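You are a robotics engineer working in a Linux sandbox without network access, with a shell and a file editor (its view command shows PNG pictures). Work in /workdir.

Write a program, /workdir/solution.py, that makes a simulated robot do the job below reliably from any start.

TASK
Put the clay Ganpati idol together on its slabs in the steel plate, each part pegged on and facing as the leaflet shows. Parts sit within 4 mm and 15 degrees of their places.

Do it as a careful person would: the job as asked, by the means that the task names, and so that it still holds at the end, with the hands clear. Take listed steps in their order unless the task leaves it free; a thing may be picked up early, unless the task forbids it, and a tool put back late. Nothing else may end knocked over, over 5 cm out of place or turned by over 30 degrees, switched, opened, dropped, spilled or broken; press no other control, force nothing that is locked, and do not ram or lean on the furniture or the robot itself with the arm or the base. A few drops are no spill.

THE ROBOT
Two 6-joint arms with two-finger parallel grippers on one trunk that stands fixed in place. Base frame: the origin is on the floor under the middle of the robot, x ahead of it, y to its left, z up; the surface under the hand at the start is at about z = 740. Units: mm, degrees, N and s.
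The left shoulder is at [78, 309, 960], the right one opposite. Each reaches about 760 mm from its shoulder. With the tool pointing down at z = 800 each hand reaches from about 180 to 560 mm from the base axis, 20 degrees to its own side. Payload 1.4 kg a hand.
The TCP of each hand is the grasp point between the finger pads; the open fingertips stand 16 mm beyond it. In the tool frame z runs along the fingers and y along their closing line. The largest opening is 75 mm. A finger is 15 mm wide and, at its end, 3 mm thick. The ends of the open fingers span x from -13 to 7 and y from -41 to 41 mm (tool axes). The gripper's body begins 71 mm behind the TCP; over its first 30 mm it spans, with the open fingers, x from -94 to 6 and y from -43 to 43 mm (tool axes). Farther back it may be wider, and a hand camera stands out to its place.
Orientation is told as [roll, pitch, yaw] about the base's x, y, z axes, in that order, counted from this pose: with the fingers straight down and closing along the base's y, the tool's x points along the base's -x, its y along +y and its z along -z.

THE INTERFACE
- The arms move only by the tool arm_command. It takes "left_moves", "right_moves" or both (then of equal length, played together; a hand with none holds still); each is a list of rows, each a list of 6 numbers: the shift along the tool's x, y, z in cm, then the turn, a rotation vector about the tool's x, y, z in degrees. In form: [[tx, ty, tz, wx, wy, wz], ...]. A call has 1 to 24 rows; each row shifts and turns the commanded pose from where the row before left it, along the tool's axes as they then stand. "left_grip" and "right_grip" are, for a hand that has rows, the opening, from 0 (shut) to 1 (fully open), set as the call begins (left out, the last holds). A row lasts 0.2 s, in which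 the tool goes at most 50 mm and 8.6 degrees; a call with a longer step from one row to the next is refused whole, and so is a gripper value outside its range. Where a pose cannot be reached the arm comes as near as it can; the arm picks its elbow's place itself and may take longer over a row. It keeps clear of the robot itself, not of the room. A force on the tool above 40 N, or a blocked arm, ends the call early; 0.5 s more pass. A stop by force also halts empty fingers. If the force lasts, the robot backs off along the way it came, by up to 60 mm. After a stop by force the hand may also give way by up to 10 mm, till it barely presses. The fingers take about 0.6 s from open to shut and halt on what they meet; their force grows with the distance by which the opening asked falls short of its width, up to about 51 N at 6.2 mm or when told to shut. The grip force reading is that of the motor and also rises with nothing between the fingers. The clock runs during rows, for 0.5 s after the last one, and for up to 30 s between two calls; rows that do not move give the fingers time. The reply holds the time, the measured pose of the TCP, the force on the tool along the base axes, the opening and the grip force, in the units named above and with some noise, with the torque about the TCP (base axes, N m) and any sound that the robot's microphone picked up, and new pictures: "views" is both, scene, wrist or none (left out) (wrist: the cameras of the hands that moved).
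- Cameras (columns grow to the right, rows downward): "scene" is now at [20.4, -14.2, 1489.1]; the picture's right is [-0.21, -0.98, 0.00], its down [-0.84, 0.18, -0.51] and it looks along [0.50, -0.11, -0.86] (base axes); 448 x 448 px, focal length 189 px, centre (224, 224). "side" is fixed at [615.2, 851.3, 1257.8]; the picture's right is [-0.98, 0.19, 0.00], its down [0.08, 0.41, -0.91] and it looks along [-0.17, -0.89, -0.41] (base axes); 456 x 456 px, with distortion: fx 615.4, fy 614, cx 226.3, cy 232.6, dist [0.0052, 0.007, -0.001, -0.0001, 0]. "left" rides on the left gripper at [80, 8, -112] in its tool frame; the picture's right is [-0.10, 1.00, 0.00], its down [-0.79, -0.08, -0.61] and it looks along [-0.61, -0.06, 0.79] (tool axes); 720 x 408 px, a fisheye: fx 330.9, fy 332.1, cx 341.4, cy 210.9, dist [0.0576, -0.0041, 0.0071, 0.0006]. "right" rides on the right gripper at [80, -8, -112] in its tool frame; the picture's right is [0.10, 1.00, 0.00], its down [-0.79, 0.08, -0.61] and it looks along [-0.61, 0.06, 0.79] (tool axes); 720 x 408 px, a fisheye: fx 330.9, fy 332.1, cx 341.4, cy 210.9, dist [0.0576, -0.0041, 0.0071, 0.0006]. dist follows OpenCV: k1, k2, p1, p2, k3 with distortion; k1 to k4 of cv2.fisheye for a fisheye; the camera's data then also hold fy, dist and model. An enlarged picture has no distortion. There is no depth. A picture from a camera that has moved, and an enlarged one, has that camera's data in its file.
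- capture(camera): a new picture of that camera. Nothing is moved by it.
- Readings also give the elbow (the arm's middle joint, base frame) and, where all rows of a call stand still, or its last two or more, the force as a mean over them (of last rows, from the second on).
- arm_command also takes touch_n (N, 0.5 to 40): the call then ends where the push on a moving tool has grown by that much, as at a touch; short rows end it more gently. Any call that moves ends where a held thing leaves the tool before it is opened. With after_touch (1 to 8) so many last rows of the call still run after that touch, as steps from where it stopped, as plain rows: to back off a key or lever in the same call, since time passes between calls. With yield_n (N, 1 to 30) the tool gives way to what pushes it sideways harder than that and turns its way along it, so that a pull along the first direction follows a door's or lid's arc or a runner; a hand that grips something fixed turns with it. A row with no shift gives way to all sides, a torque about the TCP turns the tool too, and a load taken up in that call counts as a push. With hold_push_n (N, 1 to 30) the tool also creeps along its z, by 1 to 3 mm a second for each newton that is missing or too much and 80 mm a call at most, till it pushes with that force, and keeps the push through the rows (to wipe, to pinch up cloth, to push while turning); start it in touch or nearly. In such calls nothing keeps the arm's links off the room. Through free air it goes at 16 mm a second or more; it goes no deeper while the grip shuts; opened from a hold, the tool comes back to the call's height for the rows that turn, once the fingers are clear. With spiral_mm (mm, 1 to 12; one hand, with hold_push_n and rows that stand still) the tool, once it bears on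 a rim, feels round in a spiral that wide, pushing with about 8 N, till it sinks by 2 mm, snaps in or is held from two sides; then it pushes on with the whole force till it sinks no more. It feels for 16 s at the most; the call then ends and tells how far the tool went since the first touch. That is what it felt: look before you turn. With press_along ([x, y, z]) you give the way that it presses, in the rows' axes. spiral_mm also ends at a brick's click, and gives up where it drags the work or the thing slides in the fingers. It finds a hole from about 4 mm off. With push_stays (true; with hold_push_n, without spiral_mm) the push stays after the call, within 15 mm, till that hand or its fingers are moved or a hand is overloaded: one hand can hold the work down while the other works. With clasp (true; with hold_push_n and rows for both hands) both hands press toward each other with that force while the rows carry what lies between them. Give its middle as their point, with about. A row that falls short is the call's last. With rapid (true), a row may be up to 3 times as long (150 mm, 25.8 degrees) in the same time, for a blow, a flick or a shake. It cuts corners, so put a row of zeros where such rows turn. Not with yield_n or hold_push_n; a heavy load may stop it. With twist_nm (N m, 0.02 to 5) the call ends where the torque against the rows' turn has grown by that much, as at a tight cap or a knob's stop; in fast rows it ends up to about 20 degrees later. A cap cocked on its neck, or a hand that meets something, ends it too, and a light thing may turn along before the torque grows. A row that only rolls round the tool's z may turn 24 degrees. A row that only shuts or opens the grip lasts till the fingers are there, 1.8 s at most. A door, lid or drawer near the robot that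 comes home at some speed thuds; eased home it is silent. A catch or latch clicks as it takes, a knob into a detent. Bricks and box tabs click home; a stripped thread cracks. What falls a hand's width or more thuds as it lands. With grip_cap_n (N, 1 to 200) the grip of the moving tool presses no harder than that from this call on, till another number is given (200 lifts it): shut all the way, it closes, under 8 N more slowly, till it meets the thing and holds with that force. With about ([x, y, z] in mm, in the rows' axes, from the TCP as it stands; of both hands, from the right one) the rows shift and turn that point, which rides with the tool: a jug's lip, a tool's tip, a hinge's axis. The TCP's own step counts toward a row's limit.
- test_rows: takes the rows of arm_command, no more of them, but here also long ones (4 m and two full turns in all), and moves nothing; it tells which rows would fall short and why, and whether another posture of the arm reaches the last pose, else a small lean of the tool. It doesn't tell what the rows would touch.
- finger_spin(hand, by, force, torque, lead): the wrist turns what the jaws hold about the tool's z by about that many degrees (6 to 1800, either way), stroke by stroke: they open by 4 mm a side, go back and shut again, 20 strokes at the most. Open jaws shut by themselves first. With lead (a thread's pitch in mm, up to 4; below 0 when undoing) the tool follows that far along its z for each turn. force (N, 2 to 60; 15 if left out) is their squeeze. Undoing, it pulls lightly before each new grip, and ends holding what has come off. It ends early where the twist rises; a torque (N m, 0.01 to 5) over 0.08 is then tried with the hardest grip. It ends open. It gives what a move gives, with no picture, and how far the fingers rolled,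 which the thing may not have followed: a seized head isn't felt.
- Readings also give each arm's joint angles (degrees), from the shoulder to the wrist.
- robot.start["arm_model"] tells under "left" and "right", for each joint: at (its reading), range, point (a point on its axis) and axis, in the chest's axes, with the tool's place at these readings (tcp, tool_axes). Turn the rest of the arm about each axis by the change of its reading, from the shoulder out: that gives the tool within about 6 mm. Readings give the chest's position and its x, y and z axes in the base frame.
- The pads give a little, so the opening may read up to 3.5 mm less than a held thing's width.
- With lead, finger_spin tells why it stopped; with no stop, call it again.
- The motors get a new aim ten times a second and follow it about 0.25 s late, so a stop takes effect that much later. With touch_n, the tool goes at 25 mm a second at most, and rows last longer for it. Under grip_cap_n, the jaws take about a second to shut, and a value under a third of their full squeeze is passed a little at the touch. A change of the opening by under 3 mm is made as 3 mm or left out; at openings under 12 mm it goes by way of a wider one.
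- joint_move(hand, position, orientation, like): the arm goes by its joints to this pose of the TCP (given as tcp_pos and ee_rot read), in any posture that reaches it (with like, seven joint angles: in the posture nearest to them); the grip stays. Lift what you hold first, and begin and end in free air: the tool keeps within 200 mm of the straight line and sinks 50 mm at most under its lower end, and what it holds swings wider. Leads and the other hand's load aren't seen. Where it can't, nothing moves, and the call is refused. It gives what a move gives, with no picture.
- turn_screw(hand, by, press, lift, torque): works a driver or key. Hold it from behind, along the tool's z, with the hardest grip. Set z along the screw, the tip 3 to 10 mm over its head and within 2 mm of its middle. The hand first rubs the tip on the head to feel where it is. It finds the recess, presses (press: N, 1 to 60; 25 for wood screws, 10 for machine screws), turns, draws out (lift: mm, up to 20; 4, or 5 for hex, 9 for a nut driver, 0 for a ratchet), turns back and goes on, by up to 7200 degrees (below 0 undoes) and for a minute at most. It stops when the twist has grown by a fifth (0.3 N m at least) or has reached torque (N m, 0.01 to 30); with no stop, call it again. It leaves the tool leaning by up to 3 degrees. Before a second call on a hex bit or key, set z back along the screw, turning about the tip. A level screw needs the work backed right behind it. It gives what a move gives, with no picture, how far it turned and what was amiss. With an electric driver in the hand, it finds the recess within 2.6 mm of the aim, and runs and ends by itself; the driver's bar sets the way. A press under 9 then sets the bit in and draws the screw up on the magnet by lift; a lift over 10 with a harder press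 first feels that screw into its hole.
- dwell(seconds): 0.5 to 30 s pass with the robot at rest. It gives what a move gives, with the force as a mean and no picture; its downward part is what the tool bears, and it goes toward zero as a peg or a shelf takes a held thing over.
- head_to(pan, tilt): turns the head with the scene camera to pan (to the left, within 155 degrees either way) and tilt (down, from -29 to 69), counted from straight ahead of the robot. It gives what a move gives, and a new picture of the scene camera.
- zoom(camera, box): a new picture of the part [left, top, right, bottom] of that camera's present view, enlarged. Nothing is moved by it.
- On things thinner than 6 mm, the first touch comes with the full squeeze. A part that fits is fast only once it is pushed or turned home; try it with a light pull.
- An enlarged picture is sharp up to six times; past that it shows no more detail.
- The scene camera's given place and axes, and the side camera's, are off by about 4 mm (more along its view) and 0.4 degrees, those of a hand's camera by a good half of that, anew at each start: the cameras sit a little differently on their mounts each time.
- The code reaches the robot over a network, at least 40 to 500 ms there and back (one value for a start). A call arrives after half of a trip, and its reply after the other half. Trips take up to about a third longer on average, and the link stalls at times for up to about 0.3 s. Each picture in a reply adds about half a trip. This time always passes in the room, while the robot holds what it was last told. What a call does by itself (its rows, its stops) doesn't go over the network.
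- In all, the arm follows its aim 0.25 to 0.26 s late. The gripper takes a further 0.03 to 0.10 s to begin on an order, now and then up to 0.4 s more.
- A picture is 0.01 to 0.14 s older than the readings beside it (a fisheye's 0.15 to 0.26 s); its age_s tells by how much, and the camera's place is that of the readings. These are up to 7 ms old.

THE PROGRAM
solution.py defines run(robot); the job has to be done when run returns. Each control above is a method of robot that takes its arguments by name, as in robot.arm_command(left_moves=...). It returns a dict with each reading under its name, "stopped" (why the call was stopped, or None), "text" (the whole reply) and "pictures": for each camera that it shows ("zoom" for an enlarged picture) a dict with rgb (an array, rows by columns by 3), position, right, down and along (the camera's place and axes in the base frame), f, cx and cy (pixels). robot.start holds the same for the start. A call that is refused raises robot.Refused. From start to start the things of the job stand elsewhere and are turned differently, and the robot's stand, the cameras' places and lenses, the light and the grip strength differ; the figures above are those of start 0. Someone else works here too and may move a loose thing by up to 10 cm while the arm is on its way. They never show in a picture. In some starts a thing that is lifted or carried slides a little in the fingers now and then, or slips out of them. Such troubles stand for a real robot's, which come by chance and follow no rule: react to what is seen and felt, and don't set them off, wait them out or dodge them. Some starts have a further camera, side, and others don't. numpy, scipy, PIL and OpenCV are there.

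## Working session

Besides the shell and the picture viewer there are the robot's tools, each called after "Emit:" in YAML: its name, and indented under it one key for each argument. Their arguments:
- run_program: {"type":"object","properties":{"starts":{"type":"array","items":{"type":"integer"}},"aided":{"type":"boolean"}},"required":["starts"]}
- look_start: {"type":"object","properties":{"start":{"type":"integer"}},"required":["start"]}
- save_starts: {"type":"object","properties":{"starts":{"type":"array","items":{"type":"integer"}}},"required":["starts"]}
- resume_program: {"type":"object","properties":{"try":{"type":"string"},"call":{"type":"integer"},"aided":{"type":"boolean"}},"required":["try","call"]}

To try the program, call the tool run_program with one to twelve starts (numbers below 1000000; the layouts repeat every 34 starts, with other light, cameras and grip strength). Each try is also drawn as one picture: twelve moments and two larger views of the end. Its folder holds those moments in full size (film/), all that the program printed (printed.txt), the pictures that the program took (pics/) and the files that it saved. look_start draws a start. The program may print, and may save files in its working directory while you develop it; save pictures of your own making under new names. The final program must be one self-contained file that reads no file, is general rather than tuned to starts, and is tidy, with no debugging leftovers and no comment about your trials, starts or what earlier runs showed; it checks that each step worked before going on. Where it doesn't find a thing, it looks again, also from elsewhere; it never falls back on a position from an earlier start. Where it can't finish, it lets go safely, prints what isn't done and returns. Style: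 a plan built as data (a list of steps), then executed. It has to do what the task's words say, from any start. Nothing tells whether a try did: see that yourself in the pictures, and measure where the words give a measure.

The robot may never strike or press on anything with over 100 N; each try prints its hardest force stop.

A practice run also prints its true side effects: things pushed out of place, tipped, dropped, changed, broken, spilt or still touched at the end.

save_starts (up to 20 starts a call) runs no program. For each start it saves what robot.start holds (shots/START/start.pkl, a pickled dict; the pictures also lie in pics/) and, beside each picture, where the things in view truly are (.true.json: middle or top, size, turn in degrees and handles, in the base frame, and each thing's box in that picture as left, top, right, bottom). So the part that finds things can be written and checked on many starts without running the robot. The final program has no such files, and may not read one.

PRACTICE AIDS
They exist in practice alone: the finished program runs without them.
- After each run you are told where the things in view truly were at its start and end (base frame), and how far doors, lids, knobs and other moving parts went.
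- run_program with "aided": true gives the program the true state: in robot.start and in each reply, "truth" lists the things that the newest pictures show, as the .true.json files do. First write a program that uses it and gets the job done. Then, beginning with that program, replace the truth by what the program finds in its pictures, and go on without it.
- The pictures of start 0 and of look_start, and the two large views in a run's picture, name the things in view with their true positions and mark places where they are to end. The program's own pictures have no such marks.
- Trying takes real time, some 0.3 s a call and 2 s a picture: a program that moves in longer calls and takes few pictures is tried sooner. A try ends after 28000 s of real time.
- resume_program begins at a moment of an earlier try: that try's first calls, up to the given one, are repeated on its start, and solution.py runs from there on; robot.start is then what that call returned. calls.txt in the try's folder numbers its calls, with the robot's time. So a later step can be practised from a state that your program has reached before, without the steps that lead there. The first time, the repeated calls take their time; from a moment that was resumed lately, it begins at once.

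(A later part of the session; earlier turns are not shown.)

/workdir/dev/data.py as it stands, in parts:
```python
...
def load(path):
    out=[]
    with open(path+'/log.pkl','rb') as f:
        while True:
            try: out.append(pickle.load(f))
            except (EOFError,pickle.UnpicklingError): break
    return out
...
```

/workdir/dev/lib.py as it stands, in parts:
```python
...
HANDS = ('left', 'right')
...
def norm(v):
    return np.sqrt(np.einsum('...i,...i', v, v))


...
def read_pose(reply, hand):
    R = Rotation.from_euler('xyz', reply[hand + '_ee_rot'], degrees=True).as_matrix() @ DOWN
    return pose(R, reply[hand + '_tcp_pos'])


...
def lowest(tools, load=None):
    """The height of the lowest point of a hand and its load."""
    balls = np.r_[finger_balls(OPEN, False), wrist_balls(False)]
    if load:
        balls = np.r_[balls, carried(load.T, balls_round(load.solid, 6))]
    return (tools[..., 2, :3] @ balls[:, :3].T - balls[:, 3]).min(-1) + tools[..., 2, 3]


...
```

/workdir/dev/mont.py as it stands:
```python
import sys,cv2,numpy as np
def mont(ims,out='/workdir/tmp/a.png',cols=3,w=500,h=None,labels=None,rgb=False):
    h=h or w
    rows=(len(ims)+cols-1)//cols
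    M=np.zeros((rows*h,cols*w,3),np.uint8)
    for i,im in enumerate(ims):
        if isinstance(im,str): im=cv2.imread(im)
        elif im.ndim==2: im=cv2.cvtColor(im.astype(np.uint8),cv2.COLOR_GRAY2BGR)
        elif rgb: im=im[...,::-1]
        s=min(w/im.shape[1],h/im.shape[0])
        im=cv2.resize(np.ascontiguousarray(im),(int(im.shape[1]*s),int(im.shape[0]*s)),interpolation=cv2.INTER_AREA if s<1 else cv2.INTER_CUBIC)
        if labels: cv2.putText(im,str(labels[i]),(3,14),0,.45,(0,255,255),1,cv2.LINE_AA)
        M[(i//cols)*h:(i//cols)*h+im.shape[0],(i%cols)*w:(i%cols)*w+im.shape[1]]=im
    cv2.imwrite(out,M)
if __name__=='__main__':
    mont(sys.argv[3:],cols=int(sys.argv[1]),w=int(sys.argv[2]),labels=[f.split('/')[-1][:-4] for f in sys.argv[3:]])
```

```bash
cd /workdir && cat src/74_handling.py src/62_routes.py src/43_parts.py
```

```text
# ======================================================================== taking, leaving and passing parts

GRIP = 20


class Handler:
    """Takes parts and lets them go."""

    def __init__(self, rig, scout):
        self.rig, self.scout = rig, scout

    @property
    def room(self):
        return self.rig.room

    def sight(self, arm, piece, views, reach):
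        """Fits a piece anew to a picture from where the arm stands; the earlier views tell how deep it lies in that."""
        arm.settle()
        views = close_ups(piece, [*views, arm.look(piece.centre, 1.15 * piece.radius + 22)])
        drift = loosely(np.eye(4), piece.centre, 0.5, reach / 2.5)
        chain = (*drift, *loosely(piece.T, piece.centre, 2, 1))
        shots = [Shot(view, () if view is views[-1] else (*drift, *loosely(view.T, piece.centre, 0, 0.7)),
                      {piece: (piece.solid, chain)}, self.room.pieces(piece)) for view in views]
        slide(shots[-1:], drift[1], reach)
        fit(shots)
        share = agreement(shots[-1:], piece)[0]
        log('sighted', round(share, 2), (end_of(chain) - piece.T)[:3, 3], rotvec((end_of(chain) @ inv(piece.T))[:3, :3]))  # dev
        keep('sight', shots)  # dev
        if share < 0.45:
            raise Trouble('it is not where it was seen')
        piece.T = end_of(chain)
        return [shot.view for shot in shots]

    def grasp(self, arm, piece, grasp, width, views):
        """Shuts the fingers on a piece, so that it lies at grasp in the tool's axes."""
        self.rig.approach(arm, piece.T @ inv(grasp), -STAND_OFF * (piece.T @ inv(grasp))[:3, 2], width + TO_TAKE)
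        start = arm.tool
        try:
            for back, step, reach in ((18, 11, 7), (0, 5, 3)):
                views = self.sight(arm, piece, views, reach)
                goal = piece.T @ inv(grasp)
                if arm.creep(backed(goal, back), goal[:3, 2], step, 1.0 + back / 10, give=5) > 3.5:
                    raise Trouble('the fingers met something on their way')
            arm.wait(3, grip=0, grip_cap_n=GRIP)
            arm.wait(2)
            log('gripped', round(width, 1), arm.gap, arm.reply[arm.hand + '_finger_force'], (arm.tool - goal)[:3, 3])  # dev
            if not max(width - 9, 1.5) < arm.gap < width + 6:
                arm.wait(1, grip=width + TO_TAKE)
                raise Trouble('the fingers did not close on it as they should')
        except Trouble:
            self.withdraw(arm, -arm.tool[:3, 2], (arm.tool - start)[:3, 3] @ arm.tool[:3, 2])
            raise
        arm.load = Piece(piece.kind, inv(arm.tool) @ piece.T)
        arm.load.T[1, 3] = grasp[1, 3]

    def withdraw(self, arm, way, distance, careful=14):
        """Moves the tool straight off, gently at first."""
        arm.recover_aim()
        tool = arm.tool
        arm.creep(shifted(tool, min(careful, distance) * way), way, 3.5, give=8)
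        if distance > careful:
            arm.steer(shifted(tool, distance * way))

    def pick(self, arm, piece, grasp, width, views):
        if views[-1].hand != arm.hand:
            views = self.sight_from_afar(arm, piece, views)
        self.grasp(arm, piece, grasp, width, views)
        self.room.loose.remove(piece)
        self.withdraw(arm, Z, LIFT[2], 8)
        self.see_load(arm)

    def sight_from_afar(self, arm, piece, views):
        """Brings a piece that the other arm's camera has seen into this arm's reckoning."""
        self.scout.take_vantage(arm, piece.centre, [piece], views)
        return self.sight(arm, piece, views, 12)

    def see_load(self, arm):
        """Finds how the load lies between the fingers; tells by how many mm it has slid."""
        arm.settle()
        load, tool, fits = arm.load, arm.tool, []
        view = close_ups(arm.held, [arm.look(arm.held.centre, 1.15 * load.radius + 22)])[0]
        for swing in (0, 14, -14, 30, -30, 50, -50):
            chain = (tool, *loosely(pose(rot(Y, swing)) @ load.T, (0, 0, 4), (4, 9, 4), (3, 1, 3)))
            shots = [Shot(view, (), {load: (load.solid, chain)})]
            slide(shots, chain[2], (7, 0, 7))
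            fit(shots, (4, 3, 2, 1.3, 0.9))
            fits.append((agreement(shots, load)[0] - abs(swing) / 400, end_of(chain), shots))
            if fits[-1][0] > 0.85:
                break
        share, T, shots = max(fits, key=lambda entry: entry[0])
        log('load', len(fits), round(share, 2), (inv(tool) @ T - load.T)[:3, 3], rotvec((inv(tool) @ T @ inv(load.T))[:3, :3]), arm.gap)  # dev
        keep('load', shots)  # dev
        if arm.gap < 1.5:
            raise Trouble('it has slipped out of the fingers')
        if share < 0.4:
            return 0.0
        slid = norm(apply(inv(tool) @ T, load.solid.points) - apply(load.T, load.solid.points)).mean()
        load.T, load.share = inv(tool) @ T, share
        return slid

    def let_go(self, arm):
        """Opens the fingers as wide as suits what stands round them, and backs them off; gives the piece as left."""
        piece, openings = arm.held, np.clip(arm.gap + 1.5 + np.array([TO_LEAVE, 10, 14, 19]), 12.5, OPEN)
        q = arm.solve(backed(arm.tool, np.array([0, 6, 14, 24, 36])))[0]
        obstacles = [piece, *self.room.obstacles(), *arm.other.obstacles()[1:4]]
        gaps = [np.minimum(arm.leeway(q, opening, obstacles), 5).sum() for opening in openings]
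        arm.load = None
        arm.wait(2, grip=openings[np.argmax(gaps)])
        self.withdraw(arm, -arm.tool[:3, 2], STAND_OFF)
        return piece

    def put_down(self, arm, tool):
        rest = tool @ arm.load.T
        self.rig.approach(arm, tool, LIFT)
        self.see_load(arm)
        tool = rest @ inv(arm.load.T)
        arm.steer(shifted(tool, 14 * Z))
        left = arm.creep(shifted(tool, -4 * Z), -Z, 2.5, guided=8)
        log('put down', left - 4)  # dev
        if left > 14:
            self.withdraw(arm, Z, LIFT[2] - left)
            raise Trouble('something lies where it was to rest')
        piece = self.let_go(arm)
        piece.T, piece.share, piece.sure = set_down(piece.kind, piece.T, self.room.levels), 0.9, True
        self.room.loose.append(piece)

    def hand_over(self, giver, tool, grasp, width):
        taker = giver.other
        self.rig.step_aside(taker)
        self.rig.travel(giver, giver.solve(tool)[0])
        self.see_load(giver)
        piece = giver.held
        views = self.sight_from_afar(taker, piece, [giver.look(piece.centre, 1.15 * piece.radius + 22)])
        self.grasp(taker, piece, grasp, width, views)
        self.let_go(giver)
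        self.see_load(taker)

# ======================================================================== how a part gets to its place

LIFT = 45 * Z
EASY = 7.0


@dataclass
class Route:
    """What to do with a part held in one of some grasps: 'seat' it, 'rest' it or 'pass' it on, with the tool at a pose.

    To pass it, the other hand takes it in the grasp given by onward, at a width."""
    cost: float
    grasp: int
    action: str
    tool: np.ndarray
    onward: np.ndarray = None
    width: float = 0.0


class Planner:
    """Weighs the ways to bring a piece to the seat of a step: at once, by way of the table, or from hand to hand.

    detour is what a change of grasp costs. With keep_off, the piece is only to be put aside, clear of those bodies."""

    def __init__(self, arms, room, step, piece, detour, keep_off=None):
        self.arms, self.room, self.piece, self.kind, self.keep_off = arms, room, piece, step.kind, keep_off
        self.lying, self.obstacles, self.detour, self.finals = piece.T, room.obstacles(piece), detour, {}
        grasps = grasps_of(step.kind, piece.T[2, :3], False)
        if min(norm((piece.centre - shoulder)[:2]) for shoulder in SHOULDER.values()) > 570:
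            grasps += grasps_of(step.kind, piece.T[2, :3], True)
        self.grasps, self.widths, self.costs = map(np.array, zip(*grasps))
        self.seats = alike_poses(step.kind, room.seat(step))[:, None]
        self.way_out = -(step.length + 25) * room.seat(step)[:3, :3] @ step.kind.way_in
        self.placings = {arm: self.visits(arm, self.seats, TO_LEAVE, self.way_out, self.obstacles) for arm in arms}

    def visits(self, arm, poses, spare, lift, obstacles):
        return Visits(arm, poses @ inv(self.grasps), self.widths, 0, spare, lift, obstacles)

    def picks(self, arm, obstacles):
        return self.visits(arm, alike_poses(self.kind, self.piece.T)[:, None], TO_TAKE, LIFT, obstacles)

    def final_grasps(self, arm):
        if arm not in self.finals:
            self.finals[arm] = varied(self.placings[arm], self.grasps, self.costs, 70)
        return self.finals[arm]

    def first_grasp(self):
        """The arm that is to take the piece where it lies, the piece's pose in its tool and the width there, or None."""
        picks = {arm: self.picks(arm, self.obstacles) for arm in self.arms}
        options = [(cost, arm, grasp) for arm in self.arms if self.keep_off is None
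                   for grasp, cost in zip(*cheapest([picks[arm], self.placings[arm]], 1, self.costs))]
        log('direct', [(round(cost, 1), arm.hand) for cost, arm, _ in options])  # dev
        if min((cost for cost, _, _ in options), default=np.inf) > EASY + self.detour:
            for arm in self.arms:
                chosen, costs = varied(picks[arm], self.grasps, self.costs, 70)
                routes = self.detours(arm, self.grasps[chosen], self.widths[chosen], costs) if len(chosen) else []
                options += [(route.cost, arm, chosen[route.grasp]) for route in routes]
                log('detours', arm.hand, len(chosen), [(round(route.cost, 1), route.action) for route in routes])  # dev
        if options:
            _, arm, grasp = min(options, key=lambda option: option[0])
            return arm, inv(picks[arm].best(grasp)) @ self.piece.T, self.widths[grasp]
        return None

    def hindrance(self):
        """The loose part that keeps the hands from this piece, and the bodies of the arm that would take it; or None."""
        near = [other for other in self.room.loose if 0 < norm(other.centre - self.piece.centre) < 280]
        for arm in self.arms:
            picks = self.picks(arm, self.room.obstacles(self.piece, *near))
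            options = []
            for grasp, cost in zip(*cheapest([picks], 20, self.costs)):
                q = arm.solve(backed(picks.best(grasp), np.array([0, 18, STAND_OFF])))[0]
                blocking = [other for other in near if arm.leeway(q, self.widths[grasp] + TO_TAKE, [other]).min() < 1]
                if blocking:
                    options.append((cost + 10 * len(blocking), blocking[0], arm.obstacles(picks.best(grasp))))
            if options:
                return min(options, key=lambda option: option[0])[1:]
        return None

    def onward(self, arm):
        """The best route for the piece as the arm holds it."""
        G, width = arm.load.T[None], np.array([arm.gap + 1.5])
        turning = np.minimum(angle(self.seats[..., :3, 1], self.seats[0, 0, :3, 1]) / 4, 5) * (self.kind is BELLY)
        placing = Visits(arm, self.seats @ inv(G), width, turning, TO_LEAVE, self.way_out, self.obstacles, 1.5)
        routes = [Route(cost, 0, 'seat', placing.best(0)) for cost in cheapest([placing])[1] if self.keep_off is None]
        if not routes or routes[0].cost > EASY + self.detour:
            routes += self.detours(arm, G, width, np.zeros(1), 1.5)
        log('onward', [(round(route.cost, 1), route.action) for route in routes])  # dev
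        return min(routes, key=lambda route: route.cost, default=None)

    def detours(self, arm, grasps, widths, costs, grace=0.0):
        routes = list(self.by_table(arm, grasps, widths, costs, grace))
        return routes + list(self.by_hand(arm, grasps, widths, costs, grace) if self.keep_off is None else [])

    def rests(self):
        """Poses in which the piece can be left at the free spots: upright, or as it lay."""
        solid, boards, yaws = self.kind.solid, self.room.boards, rot(Z, np.arange(0, 360, 30))
        axes = [] if self.kind is TRUNK else list(yaws[:max(12 // self.kind.alike, 1)])
        if self.lying[2, 2] < 0.75 or self.kind is TRUNK:
            axes += list(yaws @ self.lying[:3, :3])
        rests = np.reshape([set_down(self.kind, pose(R, spot - R @ solid.centre), boards)
                            for spot in self.room.free_spots(self.piece, self.keep_off or []) for R in axes], (-1, 4, 4))
        balls = carried(rests, balls_round(solid, 6))
        standing = [*self.room.furniture, self.room.rim, *self.room.pieces(self.piece), *(self.keep_off or [])]
        return rests[(clearance(standing, balls) > 8) & (np.ptp(level_at(boards, balls[..., :3]), axis=1) == 0)]

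    def by_table(self, arm, grasps, widths, costs, grace):
        """Routes to a rest from which an arm can seat the piece, and at a high cost one to any rest."""
        def visits(arm, grasps, widths, costs, turns):
            tools = turns[:, None] @ inv(grasps)[:, None]
            return Visits(arm, tools.reshape(-1, len(rests), 4, 4), np.tile(widths, len(turns))[:, None],
                          np.tile(costs, len(turns))[:, None], TO_TAKE, LIFT, self.obstacles, grace)

        rests = self.rests()
        if len(rests):
            upright, turns = rests[:, 2, 2] > 0.99, alike_poses(self.kind, rests, 12)
            leave = visits(arm, grasps, widths, costs, np.where(upright[:, None, None], turns, rests))
            base = self.detour + 6.0 * (upright & (self.kind in (EAR, HALO)))
            options = [cheapest([leave], 1, base + 30 + abs(rests[:, 1, 3]) / 50)]
            for taker in self.arms:
                chosen, onward = (a[:240 // (2 + len(turns))] for a in self.final_grasps(taker))
                if len(chosen):
                    options.append(cheapest([leave, visits(taker, self.grasps[chosen], self.widths[chosen], onward, turns)],
                                            1, base))
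            for columns, totals in options:
                for k, cost in zip(columns, totals):
                    yield Route(cost, leave.cost[:, k].argmin() % len(grasps), 'rest', leave.best(k))

    def by_hand(self, giver, grasps, widths, costs, grace):
        chosen, onward = self.final_grasps(giver.other)
        others, other_widths = self.grasps[chosen], self.widths[chosen]
        total = self.detour + 2 + costs[:, None] + onward
        total[angle(grasps[:, None, 2, :3], others[:, 2, :3]) < 70] = np.inf
        taker = np.concatenate([carried(inv(others), balls) for balls in
                                (finger_balls(other_widths), finger_balls(other_widths + TO_TAKE), wrist_balls(False))], 1)
        for row, G, width in zip(total, grasps, widths):
            apart = np.flatnonzero(np.isfinite(row))
            gaps = clearance(hand_bodies(inv(G), width) + hand_bodies(inv(G), width + TO_TAKE)[1:], taker[apart], 10)
            row[apart] += crowding(gaps - 2 + grace)
        for _ in range(12):
            if not np.isfinite(total).any():
                break
            i, j = np.unravel_index(total.argmin(), total.shape)
            for cost, tool in self.meetings(giver, grasps[i], others[j]):
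                yield Route(total[i, j] + cost, i, 'pass', tool, others[j], other_widths[j])
                return
            total[np.outer(angle(grasps[:, 2, :3], grasps[i, 2, :3]) < 20, angle(others[:, 2, :3], others[j, 2, :3]) < 20)] = np.inf

    def meetings(self, giver, grasp, other):
        """Poses of the giver's tool at which the other hand can take the piece, with their costs; the best first."""
        places = RANDOM.uniform((self.room.base[0, 3] - 140, -200, 850), (520, 220, 960), (5000, 3))
        poses = pose(Rotation.random(len(places), RANDOM).as_matrix(), places)
        tools = {giver: poses @ inv(grasp), giver.other: poses @ inv(other)}
        margin = np.min([arm.solve(backed(T, back))[1] for arm, T in tools.items() for back in (0, STAND_OFF)], 0)
        costs = 12 / np.maximum(margin, 1) + (norm((places - self.room.base[:3, 3])[:, :2]) < 170) + (places[:, 2] - 850) / 200
        for k in np.argsort(costs + 100 * (margin < 6))[:min((margin >= 6).sum(), 25)]:
            postures = {arm: arm.solve(backed(T[k], np.array([0, STAND_OFF])))[0] for arm, T in tools.items()}
            if all(arm.allowed(q).all() and arm.leeway(q, 50, self.obstacles + arm.other.obstacles(tools[arm.other][k])[:1],
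                                                       False).min() > 8 for arm, q in postures.items()):
                yield costs[k], tools[giver][k]
# ======================================================================== the kinds of parts, and their places

@dataclass(frozen=True)
class Kind:
    """A shape within two corners, the place where it takes its peg, and the turns about z that leave it alike."""
    shape: object
    low: tuple
    high: tuple
    hole: tuple
    alike: int = 1
    way_in: tuple = (0, 0, -1)

    def solid(self):
        return Solid(self.shape, self.low, self.high, float(np.clip(norm(np.subtract(self.high, self.low)) / 140, 0.6, 1.3)))


ROUND = 24
SLABS = Kind(slabs, (-101, -91, 0), (101, 81, 40), (0, 0, 0))
BOLSTER = Kind(bolster, (-26, -13, -11), (26, 13, 12), (0, 0, -10.5), 2)
BELLY = Kind(belly, (-28, -28, -28), (28, 28, 28), (0, 0, -28), ROUND)
RIGHT_LEG = Kind(right_leg, (-34, -35, -17), (34, 35, 18), (-14.6, -13, -17))
LEFT_LEG = Kind(left_leg, (-34, -35, -17), (34, 35, 18), (14.6, -13, -17))
CHEST = Kind(chest, (-41, -23, -21), (41, 22, 22), (0, -0.5, -21))
BLESSING_ARM = Kind(blessing_arm, (-13, -32, -24), (12, 32, 25), (1.2, -2.8, -24))
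OPEN_ARM = Kind(open_arm, (-10, -44, -24), (15, 41, 25), (1.35, 5, -24))
HEAD = Kind(head, (-23, -27, -27), (23, 27, 27), (0, 2.1, -27))
TRUNK = Kind(trunk, (-10, -26, -51), (28, 16, 12), (0, 0, 0), way_in=tuple(bearing(90, -20)))
EAR = Kind(ear, (-22, -8, -22), (23, 8, 23), (-13.6, 0, -22))
CROWN = Kind(crown, (-22, -22, -22), (22, 22, 22), (0, 0, -22), ROUND)
MOUSE = Kind(mouse, (-21, -11, -10), (22, 11, 12), (2.3, 0.6, -9.5))
MODAK = Kind(modak, (-10, -10, -11), (10, 10, 11), (0, 0, -11), ROUND)
HALO = Kind(halo, (-53, -8, -79), (53, 8, 80), (0, 0, -79))
FINGER = Kind(finger, (-95, 0, -63), (8, 23, 17), (0, 0, 0))
WRIST = Kind(wrist, (-96, -45, -190), (106, 45, -60), (0, 0, 0))


@dataclass(frozen=True)
class Step:
    """A part goes on a peg of another: the peg's foot in that one's axes, its length, and the part's turn on it."""
    name: str
    kind: Kind
    on: str
    peg: tuple
    length: float
    yaw: float = 0.0


PLAN = [
    Step('right bolster', BOLSTER, 'slabs', (-56.4, 43.7, 27.0), 11.0),
    Step('left bolster', BOLSTER, 'slabs', (56.4, 43.7, 27.0), 11.0),
    Step('belly', BELLY, 'slabs', (0, 10.4, 27.0), 11.4),
    Step('right leg', RIGHT_LEG, 'slabs', (-52.4, -25.9, 27.0), 11.6),
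    Step('left leg', LEFT_LEG, 'slabs', (52.4, -25.9, 27.0), 11.6),
    Step('mouse', MOUSE, 'slabs', (40.4, -72.3, 14.8), 8.6),
    Step('chest', CHEST, 'belly', (0, 0, 15.0), 12.5),
    Step('blessing arm', BLESSING_ARM, 'right leg', (-14.2, -0.1, 7.1), 10.0),
    Step('open-handed arm', OPEN_ARM, 'left leg', (14.2, -0.1, 7.1), 10.0),
    Step('head', HEAD, 'chest', (0, -0.5, 8.9), 12.4),
    Step('trunk', TRUNK, 'head', (0, -19.4, -10.9), 15.5),
    Step('right ear', EAR, 'chest', (-32.2, 1.5, 8.9), 12.4, 180),
    Step('left ear', EAR, 'chest', (32.2, 1.5, 8.9), 12.4),
    Step('crown', CROWN, 'head', (0, 2.1, 15.0), 11.0),
    Step('modak', MODAK, 'open-handed arm', (1.5, -30.7, -15.2), 10.0),
    Step('halo', HALO, 'slabs', (0, 53.7, 27.0), 11.3),
]
STEPS = {step.name: step for step in PLAN}
```

```bash
cd /workdir && cat src/52_room.py src/54_grasps.py
```

```text
# ======================================================================== keeping clear of things

ROOMY = 16.0
EFFORT = np.array([1.2, 1.2, 1, 0.6, 0.5, 0.3])
UPPER_ARM = np.linspace([0, 0, 60, 50], [0, 0, 264, 50], 5)
FOREARM = np.linspace([20, 0, 50, 45], [245, 0, 60, 45], 6)
WRIST_MOTORS = np.array([[-44, 0, -215, 42], [-95, 0, -195, 45.0]])
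TABLE_TOP = Box.standing((600, 0), (1200, 3000), 0, TABLE)
WALL = Box(pose(p=(500, -950, 1000)), np.array([1000, 200, 1000]))


def robot_body(p):
    """What the robot keeps its hands out of: its trunk, its shoulders and its head."""
    p = mirror(p, Y)
    return union(block(p, (0, 0, 551), (163, 430, 302)), limb(p, (60, 300, 700, 50), (60, 300, 900, 50)),
                 block(p, (0, 0, 1200), (110, 150, 400)))


@dataclass(eq=False)
class Balls:
    """An obstacle made of balls (x, y, z, radius)."""
    balls: np.ndarray

    def __post_init__(self):
        self.centre = self.balls[:, :3].mean(0)
        self.radius = (norm(self.balls[:, :3] - self.centre) + self.balls[:, 3]).max()

    def distance(self, points):
        return (cdist(points, self.balls[:, :3]) - self.balls[:, 3]).min(1)


class Padded:
    """An obstacle with a margin round it."""

    def __init__(self, thing, margin):
        self.thing, self.margin, self.centre, self.radius = thing, margin, thing.centre, thing.radius + margin

    def distance(self, points):
        return self.thing.distance(points) - self.margin


def thinned(points, count):
    return points[np.random.default_rng(0).permutation(len(points))[:count]]


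@functools.cache
def balls_round(solid, slack, growth=0.0):
    """A few balls that cover a solid. They stand out by slack, and by more with the distance from its origin."""
    cells = thinned(np.argwhere(solid.grid < -0.4), 60000)
    centres, depth = solid.low + cells * solid.step, -solid.grid[tuple(cells.T)]
    ridge = depth > ndimage.maximum_filter(-solid.grid, 3)[tuple(cells.T)] - 0.7 * solid.step
    balls = thinned(np.c_[centres, depth + slack + growth * norm(centres)][ridge], 2000)
    skin = thinned(solid.points, 6000)
    covers = np.array([norm(skin - ball[:3]) < ball[3] for ball in balls])
    gains, left, chosen = covers.sum(1), np.ones(len(skin), bool), []
    while gains.max() > 2:
        chosen.append(gains.argmax())
        gains -= covers[:, left & covers[chosen[-1]]].sum(1)
        left &= ~covers[chosen[-1]]
    return balls[chosen]


def carried(T, balls):
    centres = balls[..., :3] @ np.swapaxes(T[..., :3, :3], -1, -2) + T[..., None, :3, 3]
    return np.concatenate([centres, np.broadcast_to(balls[..., 3:], (*centres.shape[:-1], 1))], -1)


def finger_balls(gap, fine=True):
    """The fingers in the tool's axes, for one opening or for many."""
    finger = balls_round(FINGER.solid, 0.4 if fine else 5, 0.05) + np.multiply.outer(gap, [[0, 0.5, 0, 0]])
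    return np.concatenate([finger, finger * [1, -1, 1, 1]], -2)


def wrist_balls(fine=True):
    return np.r_[balls_round(WRIST.solid, 3 if fine else 10), WRIST_MOTORS]


def link_balls(links):
    return np.concatenate([carried(links[1], UPPER_ARM), carried(links[2], FOREARM)], -2)


def hand_bodies(tool, gap):
    finger = pose(p=(0, gap / 2, 0))
    return [Body(WRIST.solid, tool), Body(FINGER.solid, tool @ finger),
            Body(FINGER.solid, tool @ np.diag([1.0, -1, 1, 1]) @ finger)]


def clearance(obstacles, balls, most=ROOMY):
    """The least gap between obstacles and each set of balls (..., n, 4), up to a most."""
    centres, radii = np.ascontiguousarray(balls[..., :3]).reshape(-1, 3), balls[..., 3].ravel()
    gaps = np.full(len(radii), float(most))
    low, high = (centres - radii[:, None]).min(0, initial=1e4), (centres + radii[:, None]).max(0, initial=-1e4)
    for obstacle in obstacles:
        if norm(np.clip(obstacle.centre, low, high) - obstacle.centre) < obstacle.radius + most:
            near = np.flatnonzero(norm(centres - obstacle.centre) - radii < obstacle.radius + most)
            gaps[near] = np.minimum(gaps[near], obstacle.distance(centres[near]) - radii[near])
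    return gaps.reshape(balls.shape[:-1]).min(-1)


class Room:
    """What is known of the things on the table."""

    def __init__(self, base, boards, furniture):
        self.boards, self.furniture, self.loose, self.seated = boards, furniture, [], {'slabs': Piece(SLABS, base)}

    @property
    def base(self):
        return self.seated['slabs'].T

    @property
    def levels(self):
        """What a part may lie on."""
        return self.boards + [Box(self.base @ pose(p=(0, y, 0)), np.array(half))
                              for y, half in ((-5, (98, 83, 15)), (7.4, (83, 58, 27)))]

    @property
    def rim(self):
        """The steel plate's rim."""
        return Balls(carried(self.base, np.c_[141 * bearing(np.arange(0, 360, 4), 0) + 7 * Z, np.full(90, 10)]))

    def pieces(self, *without):
        return [piece for piece in (*self.seated.values(), *self.loose) if piece not in without]

    def obstacles(self, *without):
        """The ground counts as a little lower than it is, since a fingertip may touch it."""
        ground = [Box(shifted(box.T, -1.5 * Z), box.half) for box in (TABLE_TOP, *self.boards)]
        return [WALL, self.rim, *ground, *self.furniture,
                *(piece if piece.sure or piece.radius > 35 else Balls(np.array([[*piece.centre, piece.radius + 2]]))
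                  for piece in self.pieces(*without))]

    def on_table(self, points):
        """Whether a part may lie at points."""
        ahead = points[..., 0] - self.base[0, 3]
        return (ahead > -240) & (ahead < 360) & (abs(points[..., 1] + 100) < 680) & (self.furniture[-1].distance(points) > -10)

    def move(self, by):
        for thing in (*self.boards, *self.furniture, *self.pieces()):
            thing.T = by @ thing.T

    def level(self):
        """Sets the idol back onto the table; an arm's reckoning has it a little off."""
        by = pose(frame(Z, self.base[:3, 0]), (*self.base[:2, 3], TABLE)) @ inv(self.base)
        for piece in self.seated.values():
            piece.T = by @ piece.T

    def seat(self, step):
        """Where a part belongs: on its peg as that stands, square to the slabs unless its own peg is square."""
        bearer = self.seated[step.on].T if step.on in self.seated else self.seat(STEPS[step.on])
        axes = (bearer if step.kind is TRUNK else self.base)[:3, :3] @ rot(Z, step.yaw)
        return pose(axes, apply(bearer, step.peg) - axes @ step.kind.hole)

    def place(self, step):
        """Where the leaflet has a part, counted from the slabs."""
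        bearer = self.place(STEPS[step.on]) if step.on in STEPS else self.base
        axes = self.base[:3, :3] @ rot(Z, step.yaw)
        return pose(axes, apply(bearer, step.peg) - axes @ step.kind.hole)

    def astray(self, step):
        """By how many mm a seated part or one of its pegs is off its place, and by how many degrees it is turned."""
        T, place = self.seated[step.name].T, self.place(step)
        points = np.array([step.kind.solid.centre, *(other.peg for other in PLAN if other.on == step.name)])
        turned = norm(rotvec((alike_poses(step.kind, T) @ inv(place))[:, :3, :3])).min()
        return (norm(apply(T, points) - apply(place, points)).max(),
                angle(T[:3, 2], place[:3, 2]) if step.kind.alike == ROUND else turned)

    def free_spots(self, piece, keep_off):
        """Level places on the table or a board with room for a part and a hand, well spread."""
        grid = np.stack(np.meshgrid(np.arange(-150, 100, 12) + self.base[0, 3], np.arange(-600, 400, 12), TABLE), -1)
        spots, radius = grid.reshape(-1, 3), min(piece.radius, 45)
        levels = level_at(self.boards, spots[:, None] + (radius + 6) * bearing(np.arange(0, 360, 45), 0))
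        spots = np.c_[spots[:, :2], levels[:, 0]][np.ptp(levels, axis=1) == 0]
        spots = spots[norm(spots - self.base[:3, 3]) > 160 + radius]
        probes = np.c_[spots + 10 * Z, np.full(len(spots), radius)][:, None]
        gaps = clearance([*self.furniture, *self.pieces(piece), *keep_off], probes, 45) - abs(spots[:, 1] + 50) / 100
        chosen = []
        while len(chosen) < 14 and gaps.max(initial=0) > 12:
            chosen.append(spots[gaps.argmax()])
            gaps[norm(spots - chosen[-1]) < 60] = 0
        return np.reshape(chosen, (-1, 3))


def joint_line(a, b):
    return np.linspace(a, b, int(norm((b - a) * EFFORT) / 1.6) + 2)[1:]


def find_path(start, goal, free, hints, tries=250):
    """The corners of a way through free joint angles, found by two trees that grow toward each other."""
    def grow(tree, target):
        branch = min(tree, key=lambda branch: norm(branch[-1] - target))
        line = joint_line(branch[-1], target)
        reached = np.argmin(np.r_[free(line), False])
        if reached == len(line) or reached > 4:
            tree.append([*branch, line[-1] if reached == len(line) else line[reached - 3]])
        return reached == len(line)

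    trees = [[[start]], [[goal]]]
    if grow(trees[0], goal):
        return [start, goal]
    for tree, targets in zip(trees, hints):
        for target in targets:
            grow(tree, target)
    for k in range(tries):
        mine, other = trees[k % 2], trees[1 - k % 2]
        if k > 1:
            grow(mine, np.clip(start + RANDOM.random() * (goal - start) + RANDOM.normal(0, 12 + k / 5, 6), *LIMITS.T))
        if grow(other, mine[-1][-1]):
            corners = trees[0][-1] + trees[1][-1][-2::-1]
            path = [start]
            while len(corners) > 1:
                corners = corners[next(n for n in range(len(corners) - 1, 0, -1)
                                       if n == 1 or free(joint_line(corners[0], corners[n])).all()):]
                path.append(corners[0])
            return path
    return None

# ======================================================================== ways to hold a part

STAND_OFF = 50.0
TO_TAKE, TO_LEAVE = 12.0, 7.0
ON_THE_PAD = np.array([[1, 0, 1], [1, 0, 7], [1, 0, 11], [1, 0, 13.5], [5, 0, 12]])
FINGER_CORNERS = np.array([[7, 2, 16, 0], [-4, 2, 16, 0], [7, 22, -55, 0], [-47, 13, -29, 0], [-90, 20, -55, 0.0]])
WRIST_CORES = np.array([[-80, 30, -74, 14], [-80, -30, -74, 14], [-8, 30, -74, 14], [-8, -30, -74, 14], [88, 0, -122, 16],
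                        *WRIST_MOTORS])


@functools.cache
def pinches(kind):
    """Pairs of spots on a part's skin that flat pads can squeeze, with the line of each squeeze and its cost."""
    solid = kind.solid
    random = np.random.default_rng(0)
    starts, normals = np.split(random.choice(np.c_[solid.points, solid.normals], 16000), 2, 1)
    lines = normals + random.normal(0, 0.1, normals.shape)
    lines[abs(lines[:, 2]) < 0.12, 2] = 0
    lines = unit(lines)
    ends = starts - 2 * lines
    for _ in range(24):
        ends += solid.distance(ends)[:, None] * lines
    across = bearing(*np.meshgrid(np.arange(0, 180, 6), np.arange(-75, 76, 15))).reshape(-1, 3)
    upper = starts[starts[:, 2] > starts[:, 2].min() + 5]
    extremes = np.array([upper[[(upper @ line).argmax(), (upper @ line).argmin()]] for line in across])
    skews = np.r_[angle(normals, lines) + angle(solid.slope(ends), -lines), 1.5 * angle(extremes[:, 0] - extremes[:, 1], across)]
    spots, lines = np.r_[np.stack([starts, ends], 1), extremes][skews < 28], np.r_[lines, across][skews < 28]
    skews = skews[skews < 28]
    middles, widths = spots.mean(1), np.einsum('ij,ij->i', spots[:, 0] - spots[:, 1], lines)
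    ring = 2.2 * bearing(np.arange(0, 360, 45), 0) @ np.swapaxes(frame(lines, [1, 0.3, 0.2]), 1, 2)
    sharp = solid.distance(spots[:, :, None] + ring[:, None]).max(2)
    weight = solid.low + np.argwhere(solid.grid < 0).mean(0) * solid.step
    lever = abs(np.einsum('ij,ij->i', kind.hole - middles, np.cross(lines, kind.way_in)))
    costs = ((skews / 12) ** 2 + (norm(np.cross(weight - middles, lines)) / (6 + solid.radius / 3)) ** 2
             + (lever / 14) ** 2 + 2 * np.minimum(sharp.max(1), 1) ** 2 + 5 * (widths < 6.5) * (kind is not EAR))
    good = (widths > 4) & (widths < 63) & (sharp.min(1) < 1)
    return spots[good], lines[good], widths[good], costs[good]


def spread_pinches(kind, up, worst):
    """The best pinch of each neighbourhood; those come first that are level as the part lies or as it will stand."""
    spots, lines, widths, costs = pinches(kind)
    turns, middles = rot(Z, np.arange(kind.alike) * 360 / kind.alike), spots.mean(1)
    ranks = np.where(costs < worst, costs + np.minimum(12 * abs(lines @ np.c_[Z, up]).min(1), 2.5), np.inf)
    while np.isfinite(ranks.min()):
        k = ranks.argmin()
        yield spots[k], lines[k], widths[k], costs[k]
        for R in turns:
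            near = norm(middles - R @ middles[k]) < 2 + kind.solid.radius / (4 if abs(lines[k, 2]) > 0.8 or kind is HALO else 8)
            ranks[near & (abs(lines @ R @ lines[k]) > 0.96)] = np.inf


def grasps_of(kind, up, far):
    """Poses of a part in the tool's axes in which the fingers can take it, with the width and the cost of each.

    up is the way up in the part's axes as it lies. For a part that lies far off, they are the ones at a long slant."""
    swing, flip = (a.ravel() for a in np.meshgrid(np.r_[-62:-39:2, 40:63:2] if far else np.arange(0, 360, 12), [0, 180]))
    in_tool = pose((rot(Z, flip) @ rot(Y, swing))[:, None], ON_THE_PAD[2:] if far else ON_THE_PAD).reshape(-1, 4, 4)
    skin, found = thinned(kind.solid.points, 2500), []
    for spots, line, width, cost in spread_pinches(kind, up, 30 if far else 10):
        if far and abs(line @ up) > 0.4:
            continue
        to_pinch = inv(pose(frame(line, -up if abs(line @ up) < 0.9 else up[[1, 2, 0]])[:, [1, 2, 0]], spots.mean(0)))
        points, (x, _, z) = apply(to_pinch, skin), apply(in_tool @ to_pinch, spots).T
        fits = ((x < 5.5) & (z < 14.5) & (z - x < 18)).all(0)
        edges = (z.max(0) / 10) ** 4 + (np.maximum(x.max(0), 0) / 4.4) ** 4
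        fits &= WRIST.solid.distance(apply(in_tool, points[:150])).min(1) > 9
        points = apply(in_tool, points[abs(points[:, 1]) > width / 2 - 1][:300])
        for spare, least in ((3, 0.5), (TO_TAKE, 2.5)):
            fits &= FINGER.solid.distance(mirror(points, Y) - Y * (width + spare) / 2).min(1, initial=9) > least
        found += [(G @ to_pinch, width, cost + edge) for G, edge in zip(in_tool[fits], edges[fits])]
    return found


def alike_poses(kind, T, most=ROUND):
    """The poses (alike, ..., 4, 4) in which a part looks as it does at T."""
    count = min(kind.alike, most)
    return np.array([T @ pose(rot(Z, 360 * k / count)) for k in range(count)])


def backed(tools, distance):
    return tools @ pose(p=-np.multiply.outer(distance, Z))


def crowding(gaps):
    """What it costs to come so near to something with the fingers."""
    return np.where(gaps > 0.3, 9 / (np.clip(gaps, 0, 8) + 1) - 1, np.inf)


class Visits:
    """What it costs an arm to take or leave a part with its tool at each pose of a table; a column's rows are choices.

    The empty hand comes or goes along its fingers, opened by spare; the loaded one by lift. Costs are first told by
    reach and posture alone; check() adds what the nearness of obstacles costs, which may be undercut by grace."""

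    def __init__(self, arm, tools, widths, costs, spare, lift, obstacles, grace=0.0):
        self.arm, self.tools, self.spare, self.lift, self.obstacles = arm, tools, spare, lift, obstacles
        self.widths, self.grace = np.broadcast_to(widths, tools.shape[:2]), grace
        self.cost, self.checked = np.full(tools.shape[:2], np.inf), np.zeros(tools.shape[:2], bool)
        near = (norm(tools[..., :3, 3] - SHOULDER[arm.hand]) < 780) & (tools[..., 2, 3] - 100 * tools[..., 2, 2] > TABLE)
        for cells in np.array_split(np.argwhere(near), 1 + near.sum() // 4000):
            T = tools[tuple(cells.T)]
            q, margin = arm.solve(np.array([T, shifted(T, lift), backed(T, STAND_OFF)]))
            cells, T, elbow, margin = (a[margin.min(0) > 2.5 - grace] for a in (cells, T, q[0, :, 2], margin.min(0)))
            corners = FINGER_CORNERS + np.multiply.outer(self.widths[tuple(cells.T)] + spare, [[0, 0.5, 0, 0]])
            clear = np.min([clearance(obstacles, carried(T, balls), 1)
                            for balls in (corners, corners * [1, -1, 1, 1], WRIST_CORES)], 0) > 0.9 - grace
            posture = 6 / np.maximum(margin, 1) + (angle(T[:, :3, 2], -Z) / 60) ** 2 + 3 * T[:, 2, 1] ** 2
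            self.cost[tuple(cells.T)] = np.where(clear, posture + (np.maximum(70 - elbow, 0) / 20) ** 2, np.inf)
        self.cost += costs

    def check(self, rows, columns):
        new = ~self.checked[rows, columns] & np.isfinite(self.cost[rows, columns])
        self.checked[rows, columns] = True
        rows, columns = rows[new], columns[new]
        for spare, back, lift in ((1, 0, 0), (0, 0, 0), (1, 18, 0), (0, 0, 0.4), (1, STAND_OFF, 0), (0, 0, 1)):
            q = self.arm.solve(shifted(backed(self.tools[rows, columns], back), lift * self.lift))[0]
            gaps = self.arm.leeway(q, self.widths[rows, columns] + spare * self.spare, self.obstacles)
            self.cost[rows, columns] += np.where(self.arm.allowed(q), crowding(gaps + self.grace) / 4, np.inf)
            clear = np.isfinite(self.cost[rows, columns])
            rows, columns = rows[clear], columns[clear]

    def best(self, column):
        return self.tools[self.cost[:, column].argmin(), column]


def cheapest(visits, count=1, costs=0.0):
    """The columns that cost least for all visits together, and their costs."""
    for _ in range(40):
        total = costs + sum(visit.cost.min(0) for visit in visits)
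        order = np.argsort(total)[:np.isfinite(total).sum()]
        known = np.all([visit.checked[visit.cost[:, order].argmin(0), order] for visit in visits], 0)
        if known[:count].all():
            break
        for visit in visits:
            rows = np.argsort(visit.cost[:, order[~known][:32]], 0)[:1 + 32 // (~known).sum()]
            visit.check(rows.ravel(), np.resize(order[~known][:32], rows.size))
    return order[known][:count], total[order[known][:count]]


def varied(visits, grasps, costs, count):
    """The cheapest of the grasps for a visit, leaving out those that are much like a cheaper one; and their costs."""
    costs, chosen, totals = costs.copy(), [], []
    places = inv(grasps)[:, :3, 3]
    while len(chosen) < count and len((batch := cheapest([visits], 30, costs))[0]):
        for k, total in zip(*batch):
            if np.isfinite(costs[k]):
                chosen, totals = chosen + [k], totals + [total]
                costs[(np.einsum('ijk,jk', grasps[:, :3, :3], grasps[k, :3, :3]) > 2.9) & (norm(places - places[k]) < 10)] = np.inf
    return np.array(chosen, int), np.array(totals)
```

```bash
cd /workdir && cat dev/say.sh; cat dev/show.py; ls runs/017_start9 runs/017_start9/film; cat dev/data.py; grep -n "TROUBLE\|STOPPED\|REFUSED" runs/017_start9/say.txt | head -40
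```

```text
#!/bin/bash
# say.sh run first last : lines of say.txt between two call numbers, without the fit details
awk -v a=$2 -v b=$3 '$1+0>=a && $1+0<=b' /workdir/runs/$1/say.txt | sed 's/np.float64(\([-0-9.inf]*\))/\1/g' | grep -v "${4:-fitted}" | cut -c1-150
"""python dev/show.py run n1 n2 ...: draws the fits logged at those call numbers;  c a b: creep lines"""
import sys; sys.path.insert(0,'/workdir/dev')
from data import *
import lib
def body(t): return Body(getattr(lib,t[0]).solid,t[1])
def view_of(d):
    v=View(cv2.imdecode(d['jpg'],1),d['T'],d['f'],d['c']); v.hand=d['hand']; v.hidden_by=[body(t) for t in d['hidden']]; return v
def shot_of(s):
    sh=Shot(view_of(s['view']),(),{n:(getattr(lib,k).solid,(T,)) for n,(k,T) in s['things'].items()},[body(t) for t in s['blockers']]); sh.trace(1.5); return sh
def draw(sh,size=380):
    im=sh.picture.rgb.copy(); k=size/im.shape[1]; im=cv2.resize(im,(size,size),interpolation=cv2.INTER_AREA if k<1 else cv2.INTER_LINEAR)
    for n in sh.rims:
        _,_,uv,d=sh.traced(n); m,s=nearest_edges(sh.picture,uv,d,.9)
        for p,a in zip(uv,(s>.2)&(abs(m)<.8)): cv2.circle(im,tuple((p*k*16-8).astype(int)),10,(0,255,0) if a else (255,0,0),-1,cv2.LINE_AA,4)
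    return im
def sheet(ims,cols=4,out='/workdir/tmp/a.png'):
    cols=min(cols,len(ims)); ims=ims+[ims[0]*0]*(-len(ims)%cols); cv2.imwrite(out,np.concatenate([np.concatenate(ims[i:i+cols],1) for i in range(0,len(ims),cols)])[...,::-1])
if __name__=='__main__':
    L=load('/workdir/runs/'+sys.argv[1])
    if sys.argv[2]=='c':
        for e in L:
            if e['_name']=='creep' and int(sys.argv[3])<=e['_n']<=int(sys.argv[4]): l,a,p,f=e['v']; print(e['_n'],'%.1f'%l,a,'%.1f'%p,f)
    else:
        ims=[]
        for e in L:
            if 'shots' in e and str(e['_n']) in sys.argv[2:]:
                for s in e['shots'][-2:]: im=draw(shot_of(s)); cv2.putText(im,'%d %s'%(e['_n'],e['_name']),(4,14),0,.45,(255,255,0)); ims.append(im)
        sheet(ims)
runs/017_start9:
calls.txt
film
film.png
log.pkl
pics
printed.txt
say.txt
solution.py

runs/017_start9/film:
00_0s.png
01_294s.png
02_1066s.png
03_2451s.png
04_3496s.png
05_4784s.png
06_6832s.png
07_7744s.png
08_9309s.png
09_10843s.png
10_12460s.png
11_14153s.png
import sys,pickle,time; sys.path.insert(0,'/workdir/dev')
from lib import *
from mont import mont
np.set_printoptions(precision=1,suppress=True,linewidth=200)
STARTS=[0,1,3,4,5,6,7,10,14,15,17,19]
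KIND={1:'belly',2:'chest',3:'rleg',4:'bless',5:'bolster',6:'ear',7:'lleg',8:'open',9:'bolster',10:'ear',11:'head',12:'trunk',13:'crown',14:'modak',15:'mouse',16:'halo'}
def mkview(d,img=True): return View(cv2.imdecode(d['png'],1) if img else None,d['T'],d['f'],d['c'])
def start_data(s):
    D=pickle.load(open(f'/workdir/tmp/views_{s}.pkl','rb')); t=D['truth']; o=t[8]
    c=np.array(o['centre'])+rot(Z,o['yaw']+90)@[236,-13,0]
    D['truth']=t+[dict(name='halo',centre=[c[0],c[1],831],yaw=o['yaw'],tilt=0)]
    return D
def upright(v,c,half,size=300,up=Z):
    c=np.asarray(c,float); z=unit(c-v.eye); R=frame(z,np.cross(z,up))
    f=size/2/half*norm(c-v.eye); K=np.array([[f,0,size/2-.5],[0,f,size/2-.5],[0,0,1]]); K0=np.array([[v.f[0],0,v.c[0]-.5],[0,v.f[1],v.c[1]-.5],[0,0,1]])
    im=cv2.warpPerspective(cv2.GaussianBlur(v.rgb,(0,0),max(.3,v.f[0]/f*.4)),K@R.T@v.T[:3,:3]@np.linalg.inv(K0),(size,size))
    return View(im,pose(R,v.eye),f,(size/2,size/2))
def load(path):
    out=[]
    with open(path+'/log.pkl','rb') as f:
        while True:
            try: out.append(pickle.load(f))
            except (EOFError,pickle.UnpicklingError): break
    return out
def vw(e,k=None):
    p=e['pictures'][k or next(iter(e['pictures']))]; return View.of({**p,'rgb':cv2.imdecode(p['rgb'],1)})
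226:1192 t1751 TROUBLE head it does not lie in the fingers as it did
234:1223 t1793 TROUBLE head it does not lie in the fingers as it did
290:1512 t2222 TROUBLE trunk it does not sit as it should
333:1663 t2444 TROUBLE trunk it does not go onto its peg
339:1684 t2472 STOPPED stopped in row 3 (right hand): the held thing left the tool; the commanded pose is now the measured one
340:1684 t2472 TROUBLE trunk the right arm was stopped: stopped in row 3 (right hand): the held thing left the tool; the commanded pose is now the measured one
380:1916 t2812 TROUBLE trunk it does not sit as it should
412:2533 t3681 TROUBLE trunk it is nowhere to be seen
440:3171 t4534 TROUBLE trunk it is nowhere to be seen
463:3801 t5374 TROUBLE trunk it is nowhere to be seen
478:4389 t6153 TROUBLE trunk it is nowhere to be seen
496:4985 t6932 TROUBLE trunk it is nowhere to be seen
516:5593 t7732 TROUBLE trunk it is nowhere to be seen
532:6212 t8538 TROUBLE trunk it is nowhere to be seen
546:6807 t9298 TROUBLE trunk it is nowhere to be seen
559:7395 t10055 TROUBLE trunk it is nowhere to be seen
575:7996 t10832 TROUBLE trunk it is nowhere to be seen
593:8610 t11632 TROUBLE trunk it is nowhere to be seen
610:9215 t12448 TROUBLE trunk it is nowhere to be seen
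633:9797 t13265 TROUBLE trunk it is nowhere to be seen
654:10451 t14150 TROUBLE trunk it is nowhere to be seen
```

```bash
cd /workdir && dev/say.sh 017_start9 1640 2540 "fitted\|seen" | head -70; cat > tmp/low.py <<'E'
import sys; sys.path.insert(0,'/workdir/dev')
from data import *
L=load('/workdir/runs/'+sys.argv[1]); a,b=int(sys.argv[2]),int(sys.argv[3])
for e in L:
    if e['_name'] in('arm_command','joint_move') and a<=e['_n']<=b:
        for h in HANDS:
            if h+'_moves' in e['_args'] or e['_args'].get('hand')==h:
                T=read_pose(e,h); f=np.array(e[h+'_ft_force'])
                if lowest(T[None])[0]<float(sys.argv[4]) or norm(f)>18: print(e['_n'],'t%.0f'%e['t'],e['_name'],h,T[:3,3],'low %.0f'%lowest(T[None])[0],f,len(e['_args'].get(h+'_moves',[])),e.get('text','')[:100])
E
python tmp/low.py 017_start9 1916 2540 800 | head -40
```

```text
1640 t2412 lowered 20.76
1643 t2413 shares 0.52 0.03 [23.7  8.1  4.1]
1652 t2425 shares 0.52 0.04 [23.5  3.7  1.8]
1654 t2432 lowered 24.2
1657 t2433 shares 0.51 0.01 [24.7  6.8  1.6]
1663 t2444 TROUBLE trunk it does not go onto its peg
1665 t2446 STATE trunk cpu 181
1665 t2446 onward [(0.6, 'seat')]
1673 t2456 load 7 0.58 [-1.2  0.5  1. ] [ 0.1 -0.8  0.9] 7.6
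1682 t2468 shares 0.78 0.04 [40.8  5.5  2.5]
1684 t2472 STOPPED stopped in row 3 (right hand): the held thing left the tool; the commanded pose is now the measured one
1684 t2472 TROUBLE trunk the right arm was stopped: stopped in row 3 (right hand): the held thing left the tool; the commanded pose is now the measure
1688 t2476 STATE trunk cpu 183
1729 t2535 direct []
1729 t2535 detours left 36 [(38.9, 'rest'), (23.7, 'rest'), (17.4, 'pass')]
1729 t2535 detours right 50 [(38.9, 'rest'), (25.1, 'rest'), (18.3, 'pass')]
1729 t2535 PICK trunk left 16 22
1738 t2559 sighted 0.98 [-0.4 -0.6  0.2] [ 0.  -0.2  0.1]
1746 t2570 sighted 0.93 [1.7 0.  0.5] [ 0.  -0.1  0. ]
1753 t2579 sighted 0.92 [ 0.4  0.4 -0.1] [ 0.  -0.1  0.1]
1760 t2593 gripped 16.0 15.3 16.6 [3.5 0.4 0.3]
1767 t2602 load 7 0.8 [ 0.6 -1.1 -1. ] [-2.1  1.5  0.5] 15.1
1767 t2602 onward [(36.9, 'rest'), (21.1, 'rest'), (16.0, 'pass')]
1776 t2616 load 1 0.93 [1.  2.1 1.3] [-2.4  0.3 -0.5] 15.1
1784 t2626 sighted 0.91 [ 1.7 -0.1  3.6] [ 0.4  2.2 -0.3]
1791 t2636 sighted 0.91 [ 0.5 -2.3  1.8] [ 0.1  0.3 -0.5]
1796 t2643 sighted 0.84 [ 0.4 -0.4 -0.1] [ 0.   0.  -0.1]
1803 t2655 gripped 18.6 18.5 17.1 [1.7 0.1 0.5]
1812 t2667 load 1 1.0 [-0.6 -0.5  0.5] [-0.1  0.  -0.2] 18.5
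1812 t2667 STATE trunk cpu 207
1812 t2667 onward [(1.4, 'seat')]
1820 t2676 load 7 0.18 [1.  0.6 0.1] [-0.7  2.2 -0.3] 18.5
1828 t2684 shares 0.5 0.13 [46.   3.5  0.9]
1835 t2692 shares 0.51 0.12 [23.4  1.2  0.3]
1847 t2713 lowered -0.73
1850 t2714 shares 0.39 0.15 [-0.6  2.6  1. ]
1861 t2731 shares 0.51 0.11 [22.4  0.4  0.8]
1875 t2756 lowered -2.01
1878 t2757 shares 0.37 0.13 [-1.4  1.4  1.3]
1889 t2771 shares 0.11 0.11 [ 9.1 14. ]
1916 t2812 reviewed 0.13 [ 9.5 17.4]
1916 t2812 TROUBLE trunk it does not sit as it should
1918 t2818 STATE trunk cpu 217
2535 t3684 STATE trunk cpu 339
```

```bash
cd /workdir && python - <<'E'
import cv2,numpy as np
ims=[cv2.imread('runs/017_start9/film/'+n) for n in ('02_1066s.png','03_2451s.png','04_3496s.png','05_4784s.png')]
print(ims[0].shape)
ims=[cv2.resize(i,None,fx=700/i.shape[1],fy=700/i.shape[1]) for i in ims]
cv2.imwrite('tmp/a.png',np.concatenate([np.concatenate(ims[:2],1),np.concatenate(ims[2:],1)]))
E
```

```text
(400, 640, 3)
```

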